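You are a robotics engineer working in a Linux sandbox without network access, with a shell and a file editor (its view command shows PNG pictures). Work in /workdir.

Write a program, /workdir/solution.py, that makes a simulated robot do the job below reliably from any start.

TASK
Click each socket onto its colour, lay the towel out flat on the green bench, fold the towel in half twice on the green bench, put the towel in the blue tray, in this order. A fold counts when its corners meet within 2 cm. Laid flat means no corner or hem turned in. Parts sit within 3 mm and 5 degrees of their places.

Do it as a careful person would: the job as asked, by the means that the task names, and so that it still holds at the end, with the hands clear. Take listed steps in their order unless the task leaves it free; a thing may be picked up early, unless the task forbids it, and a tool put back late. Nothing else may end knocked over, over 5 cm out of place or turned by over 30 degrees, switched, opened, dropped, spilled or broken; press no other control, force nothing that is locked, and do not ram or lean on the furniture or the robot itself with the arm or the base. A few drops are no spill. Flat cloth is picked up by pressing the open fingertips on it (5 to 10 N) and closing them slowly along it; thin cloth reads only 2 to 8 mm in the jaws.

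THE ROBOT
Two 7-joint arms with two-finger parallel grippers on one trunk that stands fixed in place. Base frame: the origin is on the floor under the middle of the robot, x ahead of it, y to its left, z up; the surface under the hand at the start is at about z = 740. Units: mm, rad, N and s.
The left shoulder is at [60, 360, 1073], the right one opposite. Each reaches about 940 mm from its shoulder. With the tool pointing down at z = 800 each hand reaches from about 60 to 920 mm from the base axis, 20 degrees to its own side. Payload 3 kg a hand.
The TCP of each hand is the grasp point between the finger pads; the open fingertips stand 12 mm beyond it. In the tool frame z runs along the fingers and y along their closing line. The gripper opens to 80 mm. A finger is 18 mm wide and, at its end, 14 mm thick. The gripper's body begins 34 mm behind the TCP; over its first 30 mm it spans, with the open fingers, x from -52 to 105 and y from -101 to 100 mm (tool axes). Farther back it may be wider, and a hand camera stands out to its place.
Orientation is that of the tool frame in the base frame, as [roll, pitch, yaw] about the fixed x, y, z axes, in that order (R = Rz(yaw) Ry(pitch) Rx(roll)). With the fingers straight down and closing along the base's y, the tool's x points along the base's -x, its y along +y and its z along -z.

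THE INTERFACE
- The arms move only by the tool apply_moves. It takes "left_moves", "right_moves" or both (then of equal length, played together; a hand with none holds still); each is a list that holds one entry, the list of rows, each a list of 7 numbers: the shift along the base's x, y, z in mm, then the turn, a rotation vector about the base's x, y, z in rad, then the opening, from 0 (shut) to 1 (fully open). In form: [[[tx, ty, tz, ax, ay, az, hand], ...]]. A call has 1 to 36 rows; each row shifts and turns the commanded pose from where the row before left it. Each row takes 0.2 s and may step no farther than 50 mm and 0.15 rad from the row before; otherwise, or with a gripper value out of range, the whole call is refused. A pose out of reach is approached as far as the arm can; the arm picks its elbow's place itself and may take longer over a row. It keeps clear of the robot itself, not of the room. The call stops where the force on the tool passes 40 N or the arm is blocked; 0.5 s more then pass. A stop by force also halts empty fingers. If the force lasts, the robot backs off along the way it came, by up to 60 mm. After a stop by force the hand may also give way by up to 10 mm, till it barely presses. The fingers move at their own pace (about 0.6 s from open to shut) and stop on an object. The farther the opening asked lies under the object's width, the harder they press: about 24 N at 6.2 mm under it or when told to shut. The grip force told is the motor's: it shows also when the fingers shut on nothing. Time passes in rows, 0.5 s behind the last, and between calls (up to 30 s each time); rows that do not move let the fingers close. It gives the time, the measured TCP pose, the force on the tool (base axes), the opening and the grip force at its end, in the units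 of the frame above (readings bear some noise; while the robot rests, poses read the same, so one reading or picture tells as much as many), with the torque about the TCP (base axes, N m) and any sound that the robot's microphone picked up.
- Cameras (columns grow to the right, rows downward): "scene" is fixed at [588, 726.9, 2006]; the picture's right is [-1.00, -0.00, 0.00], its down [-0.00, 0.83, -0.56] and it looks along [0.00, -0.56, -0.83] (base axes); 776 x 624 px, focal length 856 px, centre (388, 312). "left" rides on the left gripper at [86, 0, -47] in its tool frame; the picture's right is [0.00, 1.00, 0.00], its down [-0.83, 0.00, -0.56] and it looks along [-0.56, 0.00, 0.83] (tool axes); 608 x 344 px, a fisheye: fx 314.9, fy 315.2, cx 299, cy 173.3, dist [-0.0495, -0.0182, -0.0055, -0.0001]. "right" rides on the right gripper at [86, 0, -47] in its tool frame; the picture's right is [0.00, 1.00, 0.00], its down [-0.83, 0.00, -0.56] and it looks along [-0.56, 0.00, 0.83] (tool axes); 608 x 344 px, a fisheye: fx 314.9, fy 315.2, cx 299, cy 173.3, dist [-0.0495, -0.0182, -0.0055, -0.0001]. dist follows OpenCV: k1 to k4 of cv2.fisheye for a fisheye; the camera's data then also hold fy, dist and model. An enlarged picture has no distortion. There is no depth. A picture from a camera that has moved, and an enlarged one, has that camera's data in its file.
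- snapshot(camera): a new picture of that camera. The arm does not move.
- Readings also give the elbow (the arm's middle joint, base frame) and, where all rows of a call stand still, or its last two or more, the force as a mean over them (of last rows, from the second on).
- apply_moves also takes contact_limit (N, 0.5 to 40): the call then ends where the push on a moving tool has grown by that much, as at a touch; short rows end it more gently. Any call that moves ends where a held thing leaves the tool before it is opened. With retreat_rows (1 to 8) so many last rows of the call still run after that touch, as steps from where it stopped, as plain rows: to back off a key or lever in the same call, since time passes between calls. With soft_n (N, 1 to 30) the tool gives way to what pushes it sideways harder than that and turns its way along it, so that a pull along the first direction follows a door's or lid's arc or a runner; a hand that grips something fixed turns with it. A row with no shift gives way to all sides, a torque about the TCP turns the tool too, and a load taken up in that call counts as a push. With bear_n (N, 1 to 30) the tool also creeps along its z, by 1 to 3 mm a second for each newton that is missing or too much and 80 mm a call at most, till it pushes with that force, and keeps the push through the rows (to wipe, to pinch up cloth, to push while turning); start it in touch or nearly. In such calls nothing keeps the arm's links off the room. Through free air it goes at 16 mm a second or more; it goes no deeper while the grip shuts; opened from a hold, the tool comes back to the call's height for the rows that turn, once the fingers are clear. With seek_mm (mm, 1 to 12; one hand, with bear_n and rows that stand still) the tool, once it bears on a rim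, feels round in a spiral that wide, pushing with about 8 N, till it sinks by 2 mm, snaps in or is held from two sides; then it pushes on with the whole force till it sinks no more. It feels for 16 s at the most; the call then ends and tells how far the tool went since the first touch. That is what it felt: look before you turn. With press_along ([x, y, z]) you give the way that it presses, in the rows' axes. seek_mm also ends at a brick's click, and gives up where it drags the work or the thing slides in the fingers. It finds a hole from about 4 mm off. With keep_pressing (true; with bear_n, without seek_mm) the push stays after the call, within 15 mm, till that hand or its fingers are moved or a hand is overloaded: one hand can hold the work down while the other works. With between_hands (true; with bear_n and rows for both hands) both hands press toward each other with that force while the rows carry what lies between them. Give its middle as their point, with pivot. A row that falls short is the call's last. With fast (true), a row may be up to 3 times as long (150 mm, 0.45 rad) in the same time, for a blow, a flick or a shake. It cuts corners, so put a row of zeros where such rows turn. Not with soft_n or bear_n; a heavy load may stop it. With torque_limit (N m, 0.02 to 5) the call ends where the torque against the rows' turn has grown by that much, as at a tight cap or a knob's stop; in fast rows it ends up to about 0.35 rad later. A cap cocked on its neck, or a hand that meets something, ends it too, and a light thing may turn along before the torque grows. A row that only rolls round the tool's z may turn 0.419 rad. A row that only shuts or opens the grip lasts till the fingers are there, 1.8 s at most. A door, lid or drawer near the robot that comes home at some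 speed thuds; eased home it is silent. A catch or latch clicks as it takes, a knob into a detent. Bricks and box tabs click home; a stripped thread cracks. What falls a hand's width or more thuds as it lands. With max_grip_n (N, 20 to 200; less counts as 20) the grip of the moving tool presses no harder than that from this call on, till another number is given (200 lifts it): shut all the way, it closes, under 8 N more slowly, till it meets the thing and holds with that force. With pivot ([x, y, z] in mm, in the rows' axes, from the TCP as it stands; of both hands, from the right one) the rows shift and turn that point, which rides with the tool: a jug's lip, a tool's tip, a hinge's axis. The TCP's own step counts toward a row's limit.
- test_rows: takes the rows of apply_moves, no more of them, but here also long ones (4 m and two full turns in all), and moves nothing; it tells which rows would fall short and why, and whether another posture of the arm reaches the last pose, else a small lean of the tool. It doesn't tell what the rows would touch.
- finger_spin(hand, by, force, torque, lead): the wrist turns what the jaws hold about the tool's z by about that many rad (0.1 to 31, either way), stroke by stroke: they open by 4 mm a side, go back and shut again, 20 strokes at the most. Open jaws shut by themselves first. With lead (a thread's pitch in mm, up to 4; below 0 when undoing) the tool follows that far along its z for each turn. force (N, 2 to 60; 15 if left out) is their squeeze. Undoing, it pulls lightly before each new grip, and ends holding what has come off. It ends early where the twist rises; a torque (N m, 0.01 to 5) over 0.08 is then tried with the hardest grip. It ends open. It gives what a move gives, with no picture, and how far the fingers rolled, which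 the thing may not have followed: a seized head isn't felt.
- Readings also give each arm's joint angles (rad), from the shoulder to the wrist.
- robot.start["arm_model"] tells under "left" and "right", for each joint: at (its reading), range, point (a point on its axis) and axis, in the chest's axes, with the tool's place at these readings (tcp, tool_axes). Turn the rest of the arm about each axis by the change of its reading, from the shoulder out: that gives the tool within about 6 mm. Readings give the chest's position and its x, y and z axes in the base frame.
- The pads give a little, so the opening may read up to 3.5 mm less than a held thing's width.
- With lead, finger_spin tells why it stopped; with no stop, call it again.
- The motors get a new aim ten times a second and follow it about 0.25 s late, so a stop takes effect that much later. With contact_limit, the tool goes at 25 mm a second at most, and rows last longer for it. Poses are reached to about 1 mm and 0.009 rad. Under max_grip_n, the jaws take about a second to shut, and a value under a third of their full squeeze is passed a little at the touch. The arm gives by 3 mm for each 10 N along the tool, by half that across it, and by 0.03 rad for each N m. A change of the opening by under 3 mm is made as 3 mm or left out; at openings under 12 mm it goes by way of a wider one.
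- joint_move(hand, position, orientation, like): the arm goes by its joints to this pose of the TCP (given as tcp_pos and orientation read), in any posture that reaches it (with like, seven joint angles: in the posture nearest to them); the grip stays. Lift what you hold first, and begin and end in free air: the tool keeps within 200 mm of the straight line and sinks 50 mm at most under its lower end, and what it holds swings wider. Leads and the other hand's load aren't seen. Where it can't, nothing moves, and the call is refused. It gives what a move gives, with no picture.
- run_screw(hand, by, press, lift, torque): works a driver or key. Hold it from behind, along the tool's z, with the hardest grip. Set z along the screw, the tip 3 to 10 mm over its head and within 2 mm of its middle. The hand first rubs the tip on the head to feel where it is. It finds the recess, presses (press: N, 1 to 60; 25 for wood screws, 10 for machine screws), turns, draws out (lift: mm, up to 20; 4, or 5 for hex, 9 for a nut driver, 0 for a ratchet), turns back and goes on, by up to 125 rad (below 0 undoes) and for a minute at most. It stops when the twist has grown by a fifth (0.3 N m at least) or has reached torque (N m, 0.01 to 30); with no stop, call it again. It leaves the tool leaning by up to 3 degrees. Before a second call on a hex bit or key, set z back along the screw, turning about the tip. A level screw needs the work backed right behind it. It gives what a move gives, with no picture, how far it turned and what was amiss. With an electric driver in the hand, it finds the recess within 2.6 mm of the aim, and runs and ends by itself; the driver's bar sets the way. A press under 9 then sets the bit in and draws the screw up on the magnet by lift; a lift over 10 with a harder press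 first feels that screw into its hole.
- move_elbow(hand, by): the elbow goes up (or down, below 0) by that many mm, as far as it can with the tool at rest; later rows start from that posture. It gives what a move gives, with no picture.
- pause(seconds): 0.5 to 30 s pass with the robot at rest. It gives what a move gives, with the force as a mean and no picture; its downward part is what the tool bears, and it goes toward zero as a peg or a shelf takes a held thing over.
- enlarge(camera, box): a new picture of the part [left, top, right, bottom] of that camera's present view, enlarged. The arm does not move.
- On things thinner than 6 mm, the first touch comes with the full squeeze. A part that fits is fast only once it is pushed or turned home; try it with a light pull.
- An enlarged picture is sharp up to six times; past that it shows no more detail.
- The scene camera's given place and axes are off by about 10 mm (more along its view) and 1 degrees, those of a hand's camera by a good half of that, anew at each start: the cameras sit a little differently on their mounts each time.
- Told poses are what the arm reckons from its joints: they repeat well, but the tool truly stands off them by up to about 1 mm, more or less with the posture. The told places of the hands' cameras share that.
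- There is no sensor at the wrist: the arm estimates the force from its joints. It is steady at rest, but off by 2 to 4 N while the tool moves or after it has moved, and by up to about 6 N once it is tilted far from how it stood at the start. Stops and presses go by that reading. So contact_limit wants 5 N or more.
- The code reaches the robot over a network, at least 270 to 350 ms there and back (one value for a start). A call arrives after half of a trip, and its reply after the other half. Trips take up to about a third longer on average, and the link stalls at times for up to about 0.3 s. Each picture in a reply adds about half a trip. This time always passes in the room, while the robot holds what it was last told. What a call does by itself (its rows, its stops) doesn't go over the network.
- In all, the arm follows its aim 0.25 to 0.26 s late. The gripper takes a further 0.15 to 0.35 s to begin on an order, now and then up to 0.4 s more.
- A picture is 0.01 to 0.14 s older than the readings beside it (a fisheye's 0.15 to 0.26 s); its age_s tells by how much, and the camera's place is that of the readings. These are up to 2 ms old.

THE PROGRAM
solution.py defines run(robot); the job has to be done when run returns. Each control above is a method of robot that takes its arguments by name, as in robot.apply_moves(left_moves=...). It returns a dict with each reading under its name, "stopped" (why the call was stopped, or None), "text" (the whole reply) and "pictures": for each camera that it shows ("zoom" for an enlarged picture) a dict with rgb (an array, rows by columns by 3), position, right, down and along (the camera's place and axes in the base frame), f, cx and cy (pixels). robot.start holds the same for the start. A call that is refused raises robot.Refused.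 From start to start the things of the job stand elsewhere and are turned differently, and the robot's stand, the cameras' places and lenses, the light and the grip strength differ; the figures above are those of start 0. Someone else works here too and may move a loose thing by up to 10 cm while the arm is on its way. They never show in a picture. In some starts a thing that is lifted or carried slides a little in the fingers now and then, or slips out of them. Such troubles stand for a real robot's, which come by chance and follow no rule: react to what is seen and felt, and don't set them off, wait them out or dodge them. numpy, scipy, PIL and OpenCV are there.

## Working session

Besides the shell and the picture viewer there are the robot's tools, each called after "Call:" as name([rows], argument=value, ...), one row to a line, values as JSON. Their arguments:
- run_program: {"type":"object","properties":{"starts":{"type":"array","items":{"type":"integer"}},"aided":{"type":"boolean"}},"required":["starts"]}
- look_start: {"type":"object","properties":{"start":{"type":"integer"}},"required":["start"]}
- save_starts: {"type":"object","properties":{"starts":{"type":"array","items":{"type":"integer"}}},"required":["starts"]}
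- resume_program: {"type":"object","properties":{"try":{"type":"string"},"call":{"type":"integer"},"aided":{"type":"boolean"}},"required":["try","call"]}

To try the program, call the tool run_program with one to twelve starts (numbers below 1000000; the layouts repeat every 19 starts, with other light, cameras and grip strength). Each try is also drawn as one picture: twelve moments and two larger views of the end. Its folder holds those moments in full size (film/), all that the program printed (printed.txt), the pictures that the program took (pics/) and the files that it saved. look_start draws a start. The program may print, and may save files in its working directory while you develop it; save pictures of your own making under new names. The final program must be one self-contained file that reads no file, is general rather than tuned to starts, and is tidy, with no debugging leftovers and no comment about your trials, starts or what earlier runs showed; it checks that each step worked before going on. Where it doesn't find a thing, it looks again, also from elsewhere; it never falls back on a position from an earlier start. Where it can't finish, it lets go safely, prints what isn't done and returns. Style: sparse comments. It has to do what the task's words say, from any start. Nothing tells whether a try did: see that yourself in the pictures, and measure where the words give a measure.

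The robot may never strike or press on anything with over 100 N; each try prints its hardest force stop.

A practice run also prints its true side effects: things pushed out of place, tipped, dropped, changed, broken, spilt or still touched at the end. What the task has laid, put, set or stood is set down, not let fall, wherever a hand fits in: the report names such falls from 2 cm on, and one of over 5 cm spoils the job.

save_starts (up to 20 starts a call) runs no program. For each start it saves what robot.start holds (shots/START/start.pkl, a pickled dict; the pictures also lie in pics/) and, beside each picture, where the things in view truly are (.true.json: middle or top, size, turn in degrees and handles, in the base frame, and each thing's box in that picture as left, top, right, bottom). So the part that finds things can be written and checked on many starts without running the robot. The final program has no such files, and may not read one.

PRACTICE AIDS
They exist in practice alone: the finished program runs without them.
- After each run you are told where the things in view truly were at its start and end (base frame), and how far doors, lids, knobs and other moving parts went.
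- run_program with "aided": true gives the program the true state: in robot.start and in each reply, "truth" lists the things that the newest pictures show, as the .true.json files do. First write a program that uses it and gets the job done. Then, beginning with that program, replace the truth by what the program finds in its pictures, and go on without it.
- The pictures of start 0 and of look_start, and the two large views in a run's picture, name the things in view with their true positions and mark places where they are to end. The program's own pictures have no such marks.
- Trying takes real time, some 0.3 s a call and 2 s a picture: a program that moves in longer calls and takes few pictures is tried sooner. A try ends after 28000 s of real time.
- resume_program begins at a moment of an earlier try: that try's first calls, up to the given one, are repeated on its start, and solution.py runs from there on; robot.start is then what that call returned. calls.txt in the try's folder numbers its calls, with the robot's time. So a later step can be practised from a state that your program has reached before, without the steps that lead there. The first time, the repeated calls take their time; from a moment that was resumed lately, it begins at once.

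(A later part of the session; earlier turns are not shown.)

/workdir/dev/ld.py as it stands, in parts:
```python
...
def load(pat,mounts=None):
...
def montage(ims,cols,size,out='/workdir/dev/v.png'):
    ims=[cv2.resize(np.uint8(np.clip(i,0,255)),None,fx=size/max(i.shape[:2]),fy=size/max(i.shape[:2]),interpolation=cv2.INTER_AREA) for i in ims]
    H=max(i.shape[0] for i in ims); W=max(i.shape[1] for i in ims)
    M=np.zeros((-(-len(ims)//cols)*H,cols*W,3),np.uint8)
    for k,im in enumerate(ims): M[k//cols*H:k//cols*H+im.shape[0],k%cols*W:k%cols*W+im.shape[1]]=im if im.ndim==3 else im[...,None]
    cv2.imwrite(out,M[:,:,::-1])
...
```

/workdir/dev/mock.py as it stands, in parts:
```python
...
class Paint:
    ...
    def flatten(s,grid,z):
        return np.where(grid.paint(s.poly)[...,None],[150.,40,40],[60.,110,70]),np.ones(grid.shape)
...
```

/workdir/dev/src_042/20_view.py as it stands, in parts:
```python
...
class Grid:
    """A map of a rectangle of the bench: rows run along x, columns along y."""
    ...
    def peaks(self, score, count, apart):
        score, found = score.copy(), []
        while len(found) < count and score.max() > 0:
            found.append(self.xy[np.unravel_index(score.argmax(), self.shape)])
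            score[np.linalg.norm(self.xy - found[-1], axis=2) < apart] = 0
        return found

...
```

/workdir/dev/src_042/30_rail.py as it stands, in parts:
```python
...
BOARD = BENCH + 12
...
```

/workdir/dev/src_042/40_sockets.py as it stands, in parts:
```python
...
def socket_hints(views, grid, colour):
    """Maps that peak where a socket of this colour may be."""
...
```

```bash
cd /workdir; for s in 393 396 398 390; do echo "=== $s"; awk '/SOCKETS/{print; exit} {print}' runs/047_start$s/log.txt | grep -vE '^(judge|track|in hand|\[|  |straightened|board)' | cut -c1-130 | grep -v '^found' | head -75; done
```

```text
=== 393
spotted [563.0,267.0,766.0] 6.56
rail [566.2,266.6,766.0] [-0.0,0.1,57.3] 2995 [1.9,6.3,-1.0,0.3,-0.2,0.5] [3.5,-4.4,1.9,0.7,0.3,0.6] 0.65
## purple [672.3,403.9,774.0] [0.0,-0.0,0.0,-0.29]
close [0.0,0.75,0.0] [0.0,0.0,1.0] 0.55
touch at [0.2,-0.3,6.7]
pressed to [0.27,-0.27,-0.04] {} True
## blue [547.3,406.9,774.0] [0.0,-0.0,0.0,-0.29]
close [-0.25,0.25,0.0] [0.0,0.0,1.0] 0.48
touch at [0.1,-0.2,6.8]
pressed to [0.42,-0.28,-0.13] {} True
## yellow [665.6,349.9,774.0] [0.0,-0.0,0.0,-0.29]
close [0.0,0.25,0.0] [0.0,0.0,1.0] 0.54
touch at [0.4,-0.1,6.5]
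pressed to [0.66,-0.29,-0.22] {} True
## orange [732.3,360.9,774.0] [0.0,-0.0,0.0,-0.29]
close [-0.25,0.5,0.0] [0.0,0.0,1.0] 0.57
touch at [0.5,-0.5,5.6]
pressed to [0.41,-0.44,0.19] {} True
TROUBLE no way to take the red socket
## pink [472.8,329.8,774.0] [0.0,-0.0,0.0,-0.29]
close [0.25,-0.75,0.0] [0.0,0.0,1.0] 0.46
touch at [1.0,-0.5,6.1]
pressed to [2.06,-0.56,-0.83] {} True
## white [486.4,459.0,757.0] [-0.59,-0.1,0.0,-1.41]
close [-1.25,0.75,0.0] [-0.16,0.99,0.0] 0.51
set down [-0.07,0.26,2.43]
stands [521.8,364.6,752.0] [0.0,0.0,1.0] 0.35
## white [521.8,364.6,774.0] [0.0,-0.0,0.0,-0.29]
close [-0.25,-0.25,0.0] [0.0,0.0,1.0] 0.39
touch at [-0.3,-0.2,7.7]
pressed to [0.23,-0.44,0.06] {} True
## green [589.6,446.7,757.0] [-0.57,-0.17,0.0,-1.28]
close [0.25,-2.0,0.0] [-0.29,0.96,0.0] 0.30
TROUBLE a hand did not get through: stopped in row 5 (left hand): the held thing left the tool; the commanded pose is now the meas
TROUBLE no way to take the green socket
## red [661.4,31.9,769.0] [0.12,-0.59,0.0,0.2]
close [-6.0,-0.2,0.0] [-0.98,0.19,0.0] 0.06
TROUBLE the socket is not where it was
TROUBLE no way to take the red socket
TROUBLE no way to take the green socket
TROUBLE no way to take the green socket
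## red [661.1,29.0,769.0] [0.12,-0.59,0.0,0.2]
close [1.5,4.7,0.0] [-0.99,0.13,0.0] 0.06
TROUBLE the socket is not where it was
TROUBLE no way to take the red socket
TROUBLE no way to take the green socket
TROUBLE no way to take the green socket
TROUBLE no way to take the red socket
TROUBLE no way to take the red socket
TROUBLE no way to take the green socket
SOCKETS FAILED sockets not clicked on: red, green
=== 396
spotted [440.0,222.0,766.0] 4.28
rail [450.7,213.5,766.0] [0.1,0.3,57.3] 2760 [-1.5,8.7,2.9,-0.1,-0.3,-0.5] [-0.14,-2.86,2.63,-0.3,0.74,-0.02] 0.70
## white [515.8,354.7,774.0] [0.0,-0.0,0.0,-0.29]
close [1.0,0.0,0.0] [0.0,0.0,1.0] 0.54
touch at [-0.0,0.4,8.4]
pressed to [0.26,-0.53,-0.46] {} True
## purple [420.3,291.2,774.0] [0.0,-0.0,0.0,-0.29]
close [0.25,-0.25,0.0] [0.0,0.0,1.0] 0.50
touch at [0.2,-0.8,7.0]
pressed to [0.56,-0.9,-0.35] {} True
## blue [322.3,314.9,774.0] [0.0,-0.0,0.0,-0.74]
close [0.25,-0.25,0.0] [0.0,0.0,1.0] 0.45
touch at [0.3,0.2,8.6]
pressed to [0.3,-0.75,0.15] {} True
## green [542.1,289.4,774.0] [0.0,-0.0,0.0,-0.29]
close [-0.25,0.25,0.0] [0.0,0.0,1.0] 0.51
touch at [0.0,-0.6,6.6]
pressed to [0.21,-0.7,0.05] {} True
## yellow [608.1,311.2,774.0] [0.0,-0.0,0.0,-0.59]
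close [0.75,-0.5,0.0] [0.0,0.0,1.0] 0.53
touch at [0.4,-0.6,6.9]
pressed to [0.28,-0.44,0.05] {} True
## orange [324.6,352.7,774.0] [0.0,-0.0,0.0,-0.29]
close [0.25,0.25,0.0] [0.0,0.0,1.0] 0.58
touch at [0.3,-0.8,7.1]
pressed to [0.3,-0.67,-0.04] {} True
## red [607.6,269.2,774.0] [0.0,-0.0,0.0,-0.29]
close [-0.25,-0.5,0.0] [0.0,0.0,1.0] 0.57
TROUBLE a hand did not get through: stopped in row 5 (left hand): the held thing left the tool; the commanded pose is now the meas
## pink [379.7,307.5,774.0] [0.0,-0.0,0.0,-0.29]
close [0.5,-0.5,0.0] [0.0,0.0,1.0] 0.43
touch at [-0.2,-0.2,5.7]
pressed to [1.13,-0.64,-2.6] {} True
TROUBLE no way to take the red socket
TROUBLE no way to take the red socket
TROUBLE no way to take the red socket
TROUBLE no way to take the red socket
TROUBLE no way to take the red socket
TROUBLE no way to take the red socket
SOCKETS FAILED sockets not clicked on: red
=== 398
spotted [464.0,105.0,766.0] 5.02
rail [464.5,111.5,766.0] [-0.0,0.3,57.3] 3129 [-0.5,-0.2,7.9,-0.3,0.1,0.3] [0.41,-2.26,1.21,-0.4,-0.14,0.04] 0.68
## white [427.2,245.2,774.0] [0.0,-0.0,0.0,-0.29]
close [0.25,0.75,0.0] [0.0,0.0,1.0] 0.49
touch at [0.3,0.7,7.2]
pressed to [0.22,0.35,-0.19] {} True
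## purple [485.7,180.7,774.0] [0.0,-0.0,0.0,-0.29]
close [0.0,0.0,0.0] [0.0,0.0,1.0] 0.50
touch at [0.2,0.4,7.2]
pressed to [0.86,0.79,-0.08] {} True
## blue [389.9,167.4,774.0] [0.0,-0.0,0.0,-0.89]
close [-0.25,-0.25,0.0] [0.0,0.0,1.0] 0.49
touch at [0.6,0.7,6.7]
pressed to [0.79,0.35,-0.08] {} True
## green [516.7,232.2,774.0] [0.0,-0.0,0.0,-0.29]
close [-0.25,-0.25,0.0] [0.0,0.0,1.0] 0.46
touch at [0.7,0.5,6.2]
pressed to [0.39,0.52,-0.17] {} True
## yellow [341.7,186.2,774.0] [0.0,-0.0,0.0,-0.29]
close [0.0,0.5,0.0] [0.0,0.0,1.0] 0.50
touch at [0.1,-0.2,8.5]
pressed to [0.52,0.19,-0.05] {} True
## red [629.7,241.2,774.0] [0.0,-0.0,0.0,-0.29]
close [0.0,-1.25,0.0] [0.0,0.0,1.0] 0.52
touch at [0.4,0.6,8.5]
pressed to [0.54,0.68,-0.44] {} True
## pink [561.7,189.9,774.0] [0.0,-0.0,0.0,-0.29]
close [0.25,-1.0,0.0] [0.0,0.0,1.0] 0.42
touch at [0.3,0.4,6.7]
pressed to [0.71,0.41,-2.12] {} True
TROUBLE no way to take the orange socket
## orange [312.6,303.1,757.0] [-0.87,-0.09,0.0,1.67]
close [0.25,0.5,0.0] [-0.1,1.0,0.0] 0.47
set down [-0.16,0.11,-0.23]
stands [461.4,227.4,752.0] [0.0,0.0,1.0] 0.60
## orange [461.4,227.4,774.0] [0.0,-0.0,0.0,-0.29]
close [-0.5,-0.5,0.0] [0.0,0.0,1.0] 0.53
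TROUBLE a hand did not get through: stopped in row 4 (left hand): the held thing left the tool; the commanded pose is now the meas
## orange [404.4,164.4,769.0] [-0.6,0.0,0.0,-1.57]
close [-0.25,0.0,0.0] [-0.03,1.0,0.0] 0.51
TROUBLE a hand did not get through: stopped in row 24 (left hand): the held thing left the tool; the commanded pose is now the mea
TROUBLE no way to take the orange socket
TROUBLE no way to take the orange socket
TROUBLE no way to take the orange socket
SOCKETS FAILED sockets not clicked on: orange
=== 390
spotted [581.0,129.0,766.0] 7.26
rail [584.3,118.4,763.2] [0.2,-10.7,56.3] 3376 [-1.9,-3.22,0.9,-0.51,-0.11,-0.03] [-1.24,1.5,-2.31,-0.01,0.26,0.52] 0.63
## pink [356.9,290.2,774.0] [0.0,-0.0,0.0,-0.29]
close [-1.5,0.0,0.0] [0.0,0.0,1.0] 0.52
touch at [-0.67,-1.02,3.44]
pressed to [-1.5,-1.1,-12.8] {} True
TROUBLE the socket is not on its stud
## orange [334.1,170.8,774.0] [0.0,-0.0,0.0,-0.29]
close [-1.0,-1.0,0.0] [0.0,0.0,1.0] 0.56
touch at [-0.1,0.2,9.1]
pressed to [-0.2,-0.0,4.8] {} False
pressed to [1.7,5.5,1.8] {'seek_mm': 4.0} False
pressed to [1.5,6.3,1.1] {} False
pressed at [1.5,6.3,1.1]
touch at [-0.3,1.0,7.0]
pressed to [-4.3,14.8,1.0] {'seek_mm': 4.0} False
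pressed to [-4.2,14.9,-2.8] {} True
TROUBLE the socket is not on its stud
## yellow [479.0,212.3,774.0] [0.0,-0.0,0.0,-0.29]
close [-1.5,0.0,0.0] [0.0,0.0,1.0] 0.55
touch at [-0.5,0.3,9.7]
pressed to [0.3,-0.3,5.6] {} False
pressed to [-2.24,0.09,1.37] {'seek_mm': 4.0} True
## green [458.3,274.5,774.0] [0.0,-0.0,0.0,-0.29]
close [-0.75,0.0,0.0] [0.0,0.0,1.0] 0.53
touch at [0.0,-0.7,9.8]
pressed to [0.1,-0.8,5.4] {} False
pressed to [-0.01,1.55,-2.19] {'seek_mm': 4.0} False
pressed to [-0.27,1.53,-2.5] {} False
pressed at [-0.31,1.44,-2.53]
## blue [375.5,211.5,774.0] [0.0,-0.0,0.0,-0.29]
close [-1.5,-0.5,0.0] [0.0,0.0,1.0] 0.56
touch at [-0.2,-0.5,7.4]
pressed to [0.14,-1.22,0.82] {'seek_mm': 4.0} True
## purple [516.5,234.0,774.0] [0.0,-0.0,0.0,-0.29]
close [-1.0,0.0,0.0] [0.0,0.0,1.0] 0.55
touch at [0.0,-0.6,7.9]
pressed to [0.02,-0.51,0.9] {} True
## white [395.5,278.5,774.0] [0.0,-0.0,0.0,-0.29]
close [-1.5,0.25,0.0] [0.0,0.0,1.0] 0.51
touch at [0.0,0.2,9.8]
pressed to [0.1,0.3,9.8] {} False
pressed to [-2.57,-2.42,0.75] {'seek_mm': 4.0} True
## red [533.4,334.5,757.0] [-0.59,-0.1,0.0,-1.41]
close [0.5,2.25,0.0] [-0.19,0.98,0.0] 0.49
set down [-0.77,0.03,1.33]
stands [595.8,231.4,752.0] [0.0,0.0,1.0] 0.49
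## red [595.8,231.4,774.0] [0.0,-0.0,0.0,-0.29]
close [-0.5,0.0,0.0] [0.0,0.0,1.0] 0.63
touch at [0.3,-0.6,9.9]
pressed to [-0.3,-0.8,5.1] {} False
pressed to [3.2,-0.0,5.4] {'seek_mm': 4.0} False
pressed to [2.14,0.25,3.77] {} False
pressed at [-5.3,-0.9,3.8]
set down [0.48,-0.08,1.12]
stands [594.8,193.1,752.0] [0.0,0.0,1.0] 0.54
## red [594.8,193.1,774.0] [0.0,-0.0,0.0,-0.29]
close [0.0,-0.25,0.0] [0.0,0.0,1.0] 0.62
touch at [-0.2,-0.5,8.3]
pressed to [-0.05,-0.26,-0.12] {} True
SOCKETS done 620.50
```

```bash
cd /workdir; grep -n -B22 -m1 'no way to take' runs/047_start383/log.txt | cut -c1-330; grep -n -A12 '^## pink' runs/047_start381/log.txt | head -40 | cut -c1-220; grep -n '^found' runs/047_start383/log.txt | head -10
```

```text
247-  #173 t=258 1  (l [324.6,108.8,801.9] (-1 0 -2) 16.00 40)  
248-  #174 t=259 1  (l [323.4,108.3,799.8] (-1 1 -2) 16.00 40)  
249-  #175 t=260 1  (l [323.9,109.3,798.6] (-1 0 -2) 16.00 40)  
250-  #176 t=262 6 {'contact_limit': 7} (l [324.0,109.8,795.7] (0 0 -2) 16.00 40) stopped in row 4 (left hand): the force on the tool changed by as much as was asked; the commanded pose now lies on the row's line, as far along as th 
251-touch at [0.1,0.9,7.9]
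252-  #177 t=263 4 {'bear_n': 27.0, 'press_along': [-6.03702359351117e-05, 2.160173416848622e-06, -0.9999999981753849]} (l [324.0,109.6,786.5] (-2 3 23) 16.00 40)  snap
253-pressed to [0.13,0.74,-1.31] {} True
254-  #178 t=266 1  (l [324.0,109.7,786.6] (-1 -1 -1) 28.00 0)  
255-  #179 t=267 3  (l [323.7,108.5,825.5] (0 -1 -2) 28.00 0)  
256-  #180 t=268 1  (l [323.9,108.6,825.5] (0 0 -2) 60.00 0)  
257-  #181 v054_check_seat left
258-track [0.2,-0.02,0.02] [0.0,-0.0,57.3] 170 0.79
259-judge pink 0.50 0.51
260-  #182 test left hand would fall short: row 22, 23, 24, 25, 26, 27, 28, 29, 30, 31, 32 (row 22: joint 3, 4 at its end (1 is at the shoulder); short by 6.0 mm and 0.122 rad; no clear posture reaches the last pose from here; it does with the tool turned by [0.157, -0.07, 0.
261-  #183 test left hand would fall short: row 7, 8, 9, 10, 11 (row 7: the arm would meet the robot's body; short by 6.0 mm and 0.035 rad; another posture of the arm reaches the last pose)
262-  #184 test left hand would fall short: row 23, 24, 25, 26, 27, 28, 29, 30, 31 (row 23: joint 3, 4 at its end (1 is at the shoulder); short by 4.0 mm and 0.052 rad; no clear posture reaches the last pose from here; it does with the tool turned by [0.175, -0.07, 0.175] rad
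263-  #185 test left hand would fall short: row 8, 9, 10, 11, 12, 13 (row 8: the arm would meet the robot's body; short by 19.0 mm and 0.087 rad; another posture of the arm reaches the last pose)
264-  #186 t=274 13  (l [399.1,560.4,1069.6] (1 0 -2) 80.00 0)  
265-  #187 test right hand would fall short: row 24, 25, 26, 27 (row 24: the arm would meet the other arm; short by 4.0 mm and 0.017 rad; no clear posture reaches the last pose from here; it does with the tool turned by [0.157, -0.07, 0.192] rad about the base axes)
266-  #188 test right hand would fall short: row 19, 20 (row 19: the arm would meet the other arm; short by 37.0 mm and 0.035 rad; another posture of the arm reaches the last pose)
267-  #189 test right hand would fall short: row 24, 25, 26 (row 24: the arm would meet the other arm; short by 32.0 mm and 0.105 rad; no clear posture reaches the last pose from here; it does with the tool turned by [0.175, -0.07, 0.175] rad about the base axes)
268-  #190 test right hand would fall short: row 19, 20 (row 19: the arm would meet the other arm; short by 18.0 mm and 0.017 rad; another posture of the arm reaches the last pose)
269:TROUBLE no way to take the orange socket
65:## pink [380.2,154.9,774.0] [0.0,-0.0,0.0,-0.29]
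66-  #44 t=82 12  (l [380.3,154.6,818.8] (0 0 0) 46.10 0)  
67-  #45 v023_handle left
68-close [0.25,-0.5,0.0] [0.0,0.0,1.0] 0.49
69-  #46 t=84 1  (l [380.2,155.0,801.6] (0 -1 0) 30.00 0)  
70-  #47 t=86 6 {'contact_limit': 9} (l [380.4,154.9,774.0] (0 -2 2) 25.90 0)  
71-  #48 t=88 3  (l [380.3,154.9,774.1] (-1 -1 2) 15.60 31)  
72-  #49 t=90 4  (l [380.2,154.1,847.9] (0 0 0) 15.60 31)  
73-  #50 t=92 8  (l [650.4,67.4,814.5] (-2 -1 1) 15.60 30)  
74-  #51 v024_in_hand left
75-in hand [-0.4,-0.0,22.1] [-1.3,-0.0,24.1] [-0.07,0.0,-1.0] 0.25
76-  #52 v025_find_stud left
77-track [0.86,0.49,-0.0] [-0.0,-0.0,57.3] 120 0.86
56:found pink [504.0,252.7,752.0] [0.0,0.0,1.0] 0.61
57:found red [570.0,193.2,752.0] [0.0,0.0,1.0] 0.73
58:found orange [289.0,202.1,748.7] [-0.92,0.38,0.0] 0.62
59:found yellow [442.2,226.7,752.0] [0.0,0.0,1.0] 0.51
60:found green [480.2,219.0,752.0] [0.0,0.0,1.0] 0.21
61:found blue [409.2,183.5,752.0] [0.0,0.0,1.0] 0.47
62:found purple [310.2,252.0,752.0] [0.0,0.0,1.0] 0.42
63:found white [373.0,242.5,752.0] [0.0,0.0,1.0] 0.67
70:found green [481.7,218.7,752.0] [0.0,0.0,1.0] 0.32
295:found orange [289.7,202.4,748.7] [-0.92,0.38,0.0] 0.56
```

```bash
cd /workdir; cat dev/ld.py; cat dev/show.py; ls runs/047_start380 | head -40
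```

```text
import pickle,glob,os,sys,time
for f in sorted(glob.glob('/workdir/src/[0-9]*.py')): exec(compile(open(f).read(),f,'exec'))
def note(*a): print(*a)
np.set_printoptions(precision=2,suppress=True,linewidth=170)
def load(pat,mounts=None):
    out=[]
    for f in sorted(glob.glob('/workdir/runs/'+pat+'.pkl')):
        d=pickle.load(open(f,'rb'))
        if isinstance(d,dict):
            pic=d['pic']; pic['rgb']=cv2.imdecode(pic['rgb'],1); v=View(pic,d['camera'],mounts[d['camera']] if mounts else d['mount']); v.truth=d['truth']; v.now=d['now']
            v.free=np.unpackbits(d['free'])[:v.free.size].reshape(v.free.shape).astype(np.float32)
        else:
            pic,tr=d[:2]; cam='right' if ('R' in os.path.basename(f)) else 'left'
            v=View(pic,cam,mounts[cam] if mounts else np.zeros(6)); v.truth=tr
        v.name=f; out.append(v)
    return out
def montage(ims,cols,size,out='/workdir/dev/v.png'):
    ims=[cv2.resize(np.uint8(np.clip(i,0,255)),None,fx=size/max(i.shape[:2]),fy=size/max(i.shape[:2]),interpolation=cv2.INTER_AREA) for i in ims]
    H=max(i.shape[0] for i in ims); W=max(i.shape[1] for i in ims)
    M=np.zeros((-(-len(ims)//cols)*H,cols*W,3),np.uint8)
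    for k,im in enumerate(ims): M[k//cols*H:k//cols*H+im.shape[0],k%cols*W:k%cols*W+im.shape[1]]=im if im.ndim==3 else im[...,None]
    cv2.imwrite(out,M[:,:,::-1])
def dots(im,uv,col=(0,255,255),r=1):
    for p in np.clip(np.reshape(uv,(-1,2)),-999,9999): cv2.circle(im,(int(p[0]*16),int(p[1]*16)),int(r*16),col,-1,cv2.LINE_AA,4)
    return im
def surveys(run):
    vs=[v for v in load(run+'/v*_listcomp')+load(run+'/v*_views_round')]
    vs.sort(key=lambda v:v.name); out=[]; i=0
    num=lambda v:int(os.path.basename(v.name)[1:4])
    while i+3<len(vs):
        if [v.camera for v in vs[i:i+4]]==['left','right']*2 and num(vs[i+3])-num(vs[i])==3 and min(v.now[v.camera+'_tcp_pos'][2] for v in vs[i:i+4])>1000: out.append(vs[i:i+4]); i+=4
        else: i+=1
    return out
def tw(v):
    t=[t for t in (v.truth or []) if t['name']=='towel']; return t[0] if t else None
def mid_of(vs):
    return np.mean([(v.p+v.axes[:,2]*(BENCH-v.p[2])/v.axes[2,2])[:2] for v in vs],0)
def towel_of(vs):
    T=Towel(vs,mid_of(vs)); T.views=vs; return T
def draw(T,k=0,r=260,marks=True,centre=None,text=None):
    im=np.uint8(T.maps[k][0]).copy(); g=T.grid
    if marks:
        dots(im,g.pixel(T.outline[::6]),(255,255,255),0.7)
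        for t in T.tips(): dots(im,g.pixel(t.xy),(255,255,0),2.5)
        if tw(T.views[-1]):
            for n,c in enumerate(tw(T.views[-1])['own_corners']):
                u=g.pixel(np.array(c)); cv2.circle(im,(int(u[0]),int(u[1])),7,(0,255,255),1)
    u=np.clip(g.pixel((T.outline.min(0)+T.outline.max(0))/2 if centre is None else centre).astype(int),r,800-r)
    im=im[u[1]-r:u[1]+r,u[0]-r:u[0]+r][::-1,::-1].copy()
    if text: cv2.putText(im,text,(4,22),0,0.75,(255,255,255),2,cv2.LINE_AA)
    return im
exec(open('/workdir/dev/ld.py').read())
vs=[v for p in sys.argv[1].split(',') for v in load(p)]
ims=[]
for v in vs:
    im=np.uint8(v.img).copy()
    if tw(v) and len(sys.argv)>4: dots(im,v.project(np.array(tw(v)['own_corners'])),(0,255,255),3)
    ims.append(im)
montage(ims,int(sys.argv[3]),int(sys.argv[2]))
calls.txt
film
film.png
log.txt
pics
printed.txt
solution.py
v001_find_rail.pkl
v002_find_rail.pkl
v003_views_of.pkl
v004_views_of.pkl
v005_views_of.pkl
v006_views_of.pkl
v007_views_of.pkl
v008_views_of.pkl
v009_views_of.pkl
v010_views_of.pkl
v011_views_of.pkl
v012_views_of.pkl
v013_views_of.pkl
v014_views_of.pkl
v015_views_of.pkl
v016_views_of.pkl
v017_views_of.pkl
v018_views_of.pkl
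v019_views_of.pkl
v020_views_of.pkl
v021_views_of.pkl
v022_views_of.pkl
v023_handle.pkl
v024_in_hand.pkl
v025_find_stud.pkl
v026_check_seat.pkl
v027_handle.pkl
v028_in_hand.pkl
v029_find_stud.pkl
v030_check_seat.pkl
v031_handle.pkl
v032_in_hand.pkl
v033_find_stud.pkl
```

```bash
cd /workdir; python3 dev/show.py '047_start380/v017*,047_start380/v018*,047_start380/v057*,047_start393/v018*' 600 2; sed -n 78,90p runs/047_start381/log.txt | cut -c1-200; grep -n -A22 '^## red \[472' runs/047_start381/log.txt | cut -c1-150
```

```text
  #53 t=94 2  (l [650.7,66.4,803.4] (-1 0 1) 15.60 31)  
  #54 t=96 1  (l [651.0,67.4,801.6] (-1 0 0) 15.60 32)  
  #55 t=98 8 {'contact_limit': 7} (l [651.5,63.3,789.8] (0 -6 3) 15.60 31)  
touch at [-0.8,3.96,1.7]
  #56 t=100 4 {'bear_n': 27.0, 'press_along': [1.3794965878279991e-05, 2.6884898087899176e-05, -0.9999999995434506]} (l [653.4,63.5,783.1] (-2 -4 21) 15.60 30)  
pressed to [-2.7,3.7,-5.0] {} False
  #57 t=110 2 {'bear_n': 27.0, 'press_along': [1.3794965878279991e-05, 2.6884898087899176e-05, -0.9999999995434506], 'seek_mm': 4.0} (l [650.0,59.0,777.0] (-3 0 2) 15.60 31) stopped in row 2 (left han
pressed to [0.5,8.3,-11.1] {'seek_mm': 4.0} True
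  #58 t=111 4  (l [649.8,59.0,785.5] (-4 0 -5) 15.60 31)  
  #59 t=113 1  (l [650.1,59.2,785.8] (-2 -1 1) 27.60 0)  
  #60 t=115 3  (l [649.9,58.9,831.7] (-1 -1 -1) 27.60 0)  
  #61 t=116 1  (l [650.0,58.7,832.0] (-1 -1 0) 59.50 0)  
  #62 v026_check_seat left
324:## red [472.9,165.4,774.0] [0.0,-0.0,0.0,-0.29]
325-  #208 t=354 12  (l [472.5,164.7,819.0] (-2 2 0) 45.60 0)  
326-  #209 v069_handle left
327-close [0.0,-0.25,0.0] [0.0,0.0,1.0] 0.58
328-  #210 t=356 1  (l [473.4,165.4,801.5] (-2 0 0) 29.50 0)  
329-  #211 t=358 6 {'contact_limit': 9} (l [472.9,165.3,773.8] (-1 1 0) 25.70 0)  
330-  #212 t=360 3  (l [472.9,165.2,773.8] (-1 1 0) 16.10 30)  
331-  #213 t=361 4  (l [472.3,165.4,848.3] (-2 1 0) 16.10 31)  
332-  #214 t=363 5  (l [611.9,61.6,813.5] (-2 1 0) 16.10 31)  
333-  #215 v070_in_hand left
334-in hand [0.1,-0.0,21.8] [-0.8,-0.0,22.3] [-0.04,0.0,-1.0] 0.44
335-  #216 v071_find_stud left
336-track [0.9,0.18,0.0] [0.0,-0.0,57.3] 123 0.90
337-  #217 t=366 2  (l [612.8,63.2,803.2] (-1 0 1) 16.10 30)  
338-  #218 t=367 1  (l [612.1,62.0,801.2] (-1 1 0) 16.10 31)  
339-  #219 t=369 8 {'contact_limit': 7} (l [612.1,59.2,789.9] (0 -2 4) 16.10 31)  
340-touch at [-0.2,3.12,2.1]
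341-  #220 t=371 4 {'bear_n': 27.0, 'press_along': [-1.1564000072611565e-05, 6.690299204311964e-06, -0.9999999999107568]} (l [613.2,58.7,782.0] (-6 0 
342-pressed to [-1.4,3.5,-5.8] {} True
343-  #221 t=372 2  (l [613.2,58.7,782.1] (1 -4 9) 16.10 31)  
344-  #222 t=375 1  (l [613.2,59.0,782.6] (-1 0 0) 28.10 0)  
345-  #223 t=376 3  (l [611.4,61.7,821.3] (0 -1 -1) 28.10 0)  
346-  #224 t=378 1  (l [611.4,61.4,821.4] (0 -1 0) 60.00 0)  
```

View /workdir/dev/v.png

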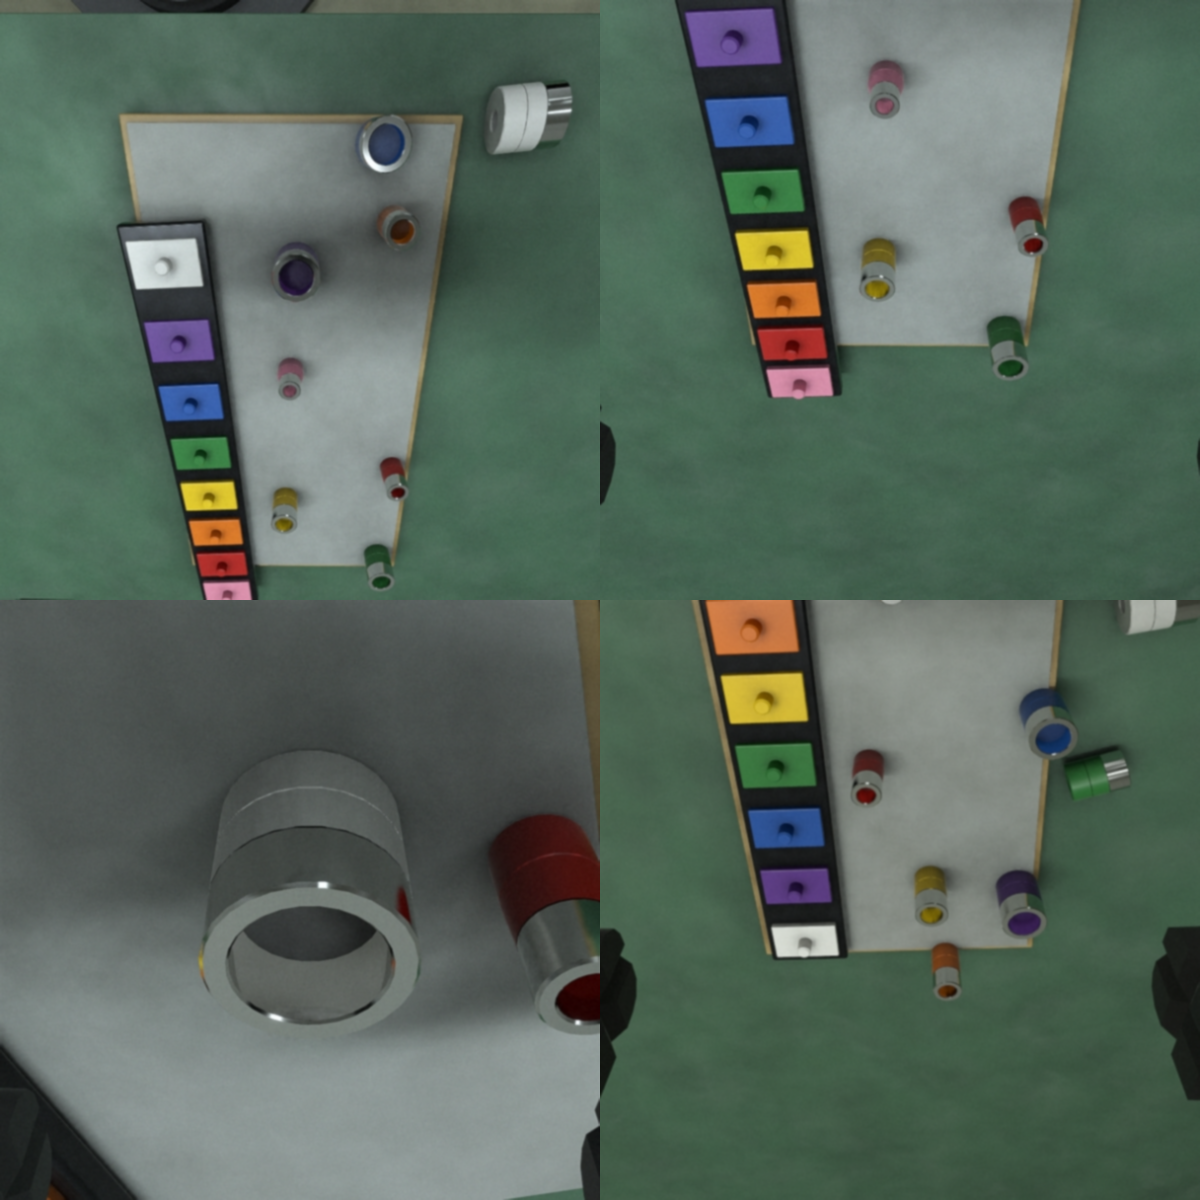

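```bash
cd /workdir; grep -n '^found' runs/047_start393/log.txt | head -14; grep -n -B12 -m1 'no way to take the red' runs/047_start393/log.txt | cut -c1-250; cat > dev/red.py <<'E'
exec(open('/workdir/dev/ld.py').read())
ims=[]
for run,mid in (('047_start380',(481,183)),('047_start393',(570,350))):
    vs=load(run+'/v01[7-9]*')+load(run+'/v02[0-2]*')
    t=[t for t in vs[-1].truth if 'red' in t['name']]; print(t)
    grid=Grid(np.array(mid)-330,np.array(mid)+330,1.5)
    h=socket_hints(vs,grid,1)[0]
    print(grid.peaks(h,8,22))
    ims+=[vs[2].flatten(grid,BOARD+6)[0],np.dstack([h/h.max()*255]*3)]
montage(ims,2,600)
E
python3 dev/red.py
```

```text
56:found pink [472.6,329.6,752.0] [0.0,0.0,1.0] 0.71
57:found red [687.7,15.6,747.9] [-0.98,-0.2,0.0] 0.28
58:found orange [732.3,360.9,752.0] [0.0,0.0,1.0] 0.72
59:found yellow [665.6,349.9,752.0] [0.0,0.0,1.0] 0.71
60:found green [595.4,427.3,750.3] [-0.29,0.96,0.0] 0.50
61:found blue [547.3,406.9,752.0] [0.0,0.0,1.0] 0.51
62:found purple [672.3,403.9,752.0] [0.0,0.0,1.0] 0.70
63:found white [489.9,439.3,754.8] [-0.16,0.99,0.0] 0.53
70:found red [584.6,299.4,740.0] [0.0,0.0,1.0] 0.46
206:found pink [472.8,329.8,752.0] [0.0,0.0,1.0] 0.70
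207:found red [680.0,34.0,759.9] [-0.98,-0.2,0.0] 0.32
208:found green [595.4,427.5,750.3] [-0.29,0.96,0.0] 0.51
209:found white [489.6,439.3,754.8] [-0.16,0.99,0.0] 0.65
320:found red [679.6,34.5,759.9] [-0.98,-0.2,0.0] 0.32
170-  #120 t=188 1  (l [496.7,264.0,802.1] (0 0 1) 17.00 43)  
171-  #121 t=190 8 {'contact_limit': 7} (l [497.2,263.5,793.3] (2 -1 1) 17.00 43) stopped in row 7 (left hand): the force on the tool changed by as much as was asked; the commanded pose now lies on the row's line, as far along as th 
172-touch at [0.5,-0.5,5.6]
173-  #122 t=192 4 {'bear_n': 27.0, 'press_along': [7.278839999590894e-05, 2.4947388786326192e-05, -0.9999999970397384]} (l [497.1,263.6,787.9] (-6 0 25) 17.00 43)  snap
174-pressed to [0.41,-0.44,0.19] {} True
175-  #123 t=195 1  (l [497.2,263.7,788.0] (1 -1 1) 29.20 0)  
176-  #124 t=196 3  (l [496.4,263.6,821.9] (0 0 -2) 29.20 0)  
177-  #125 t=197 1  (l [496.4,263.6,822.1] (0 0 -1) 60.20 0)  
178-  #126 v042_check_seat left
179-track [-0.05,-0.05,-0.0] [-0.0,-0.0,57.3] 196 0.94
180-judge orange 0.50 0.54
181-  #127 t=201 10  (l [400.3,559.8,1070.4] (0 -1 1) 79.90 0)  
182:TROUBLE no way to take the red socket
[]
[array([623.5, 111. ]), array([ 482.5, -147. ]), array([ 517., -147.]), array([ 527.5, -127.5]), array([ 361., -147.]), array([ 496., -102.]), array([634. , 130.5]), array([ 460., -147.])]
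[]
[array([687. ,  42.5]), array([691.5,  20. ]), array([460.5, 261.5]), array([450., 242.]), array([670.5,  27.5]), array([666.,  83.]), array([697.5,  62. ]), array([577.5, 317. ])]
```

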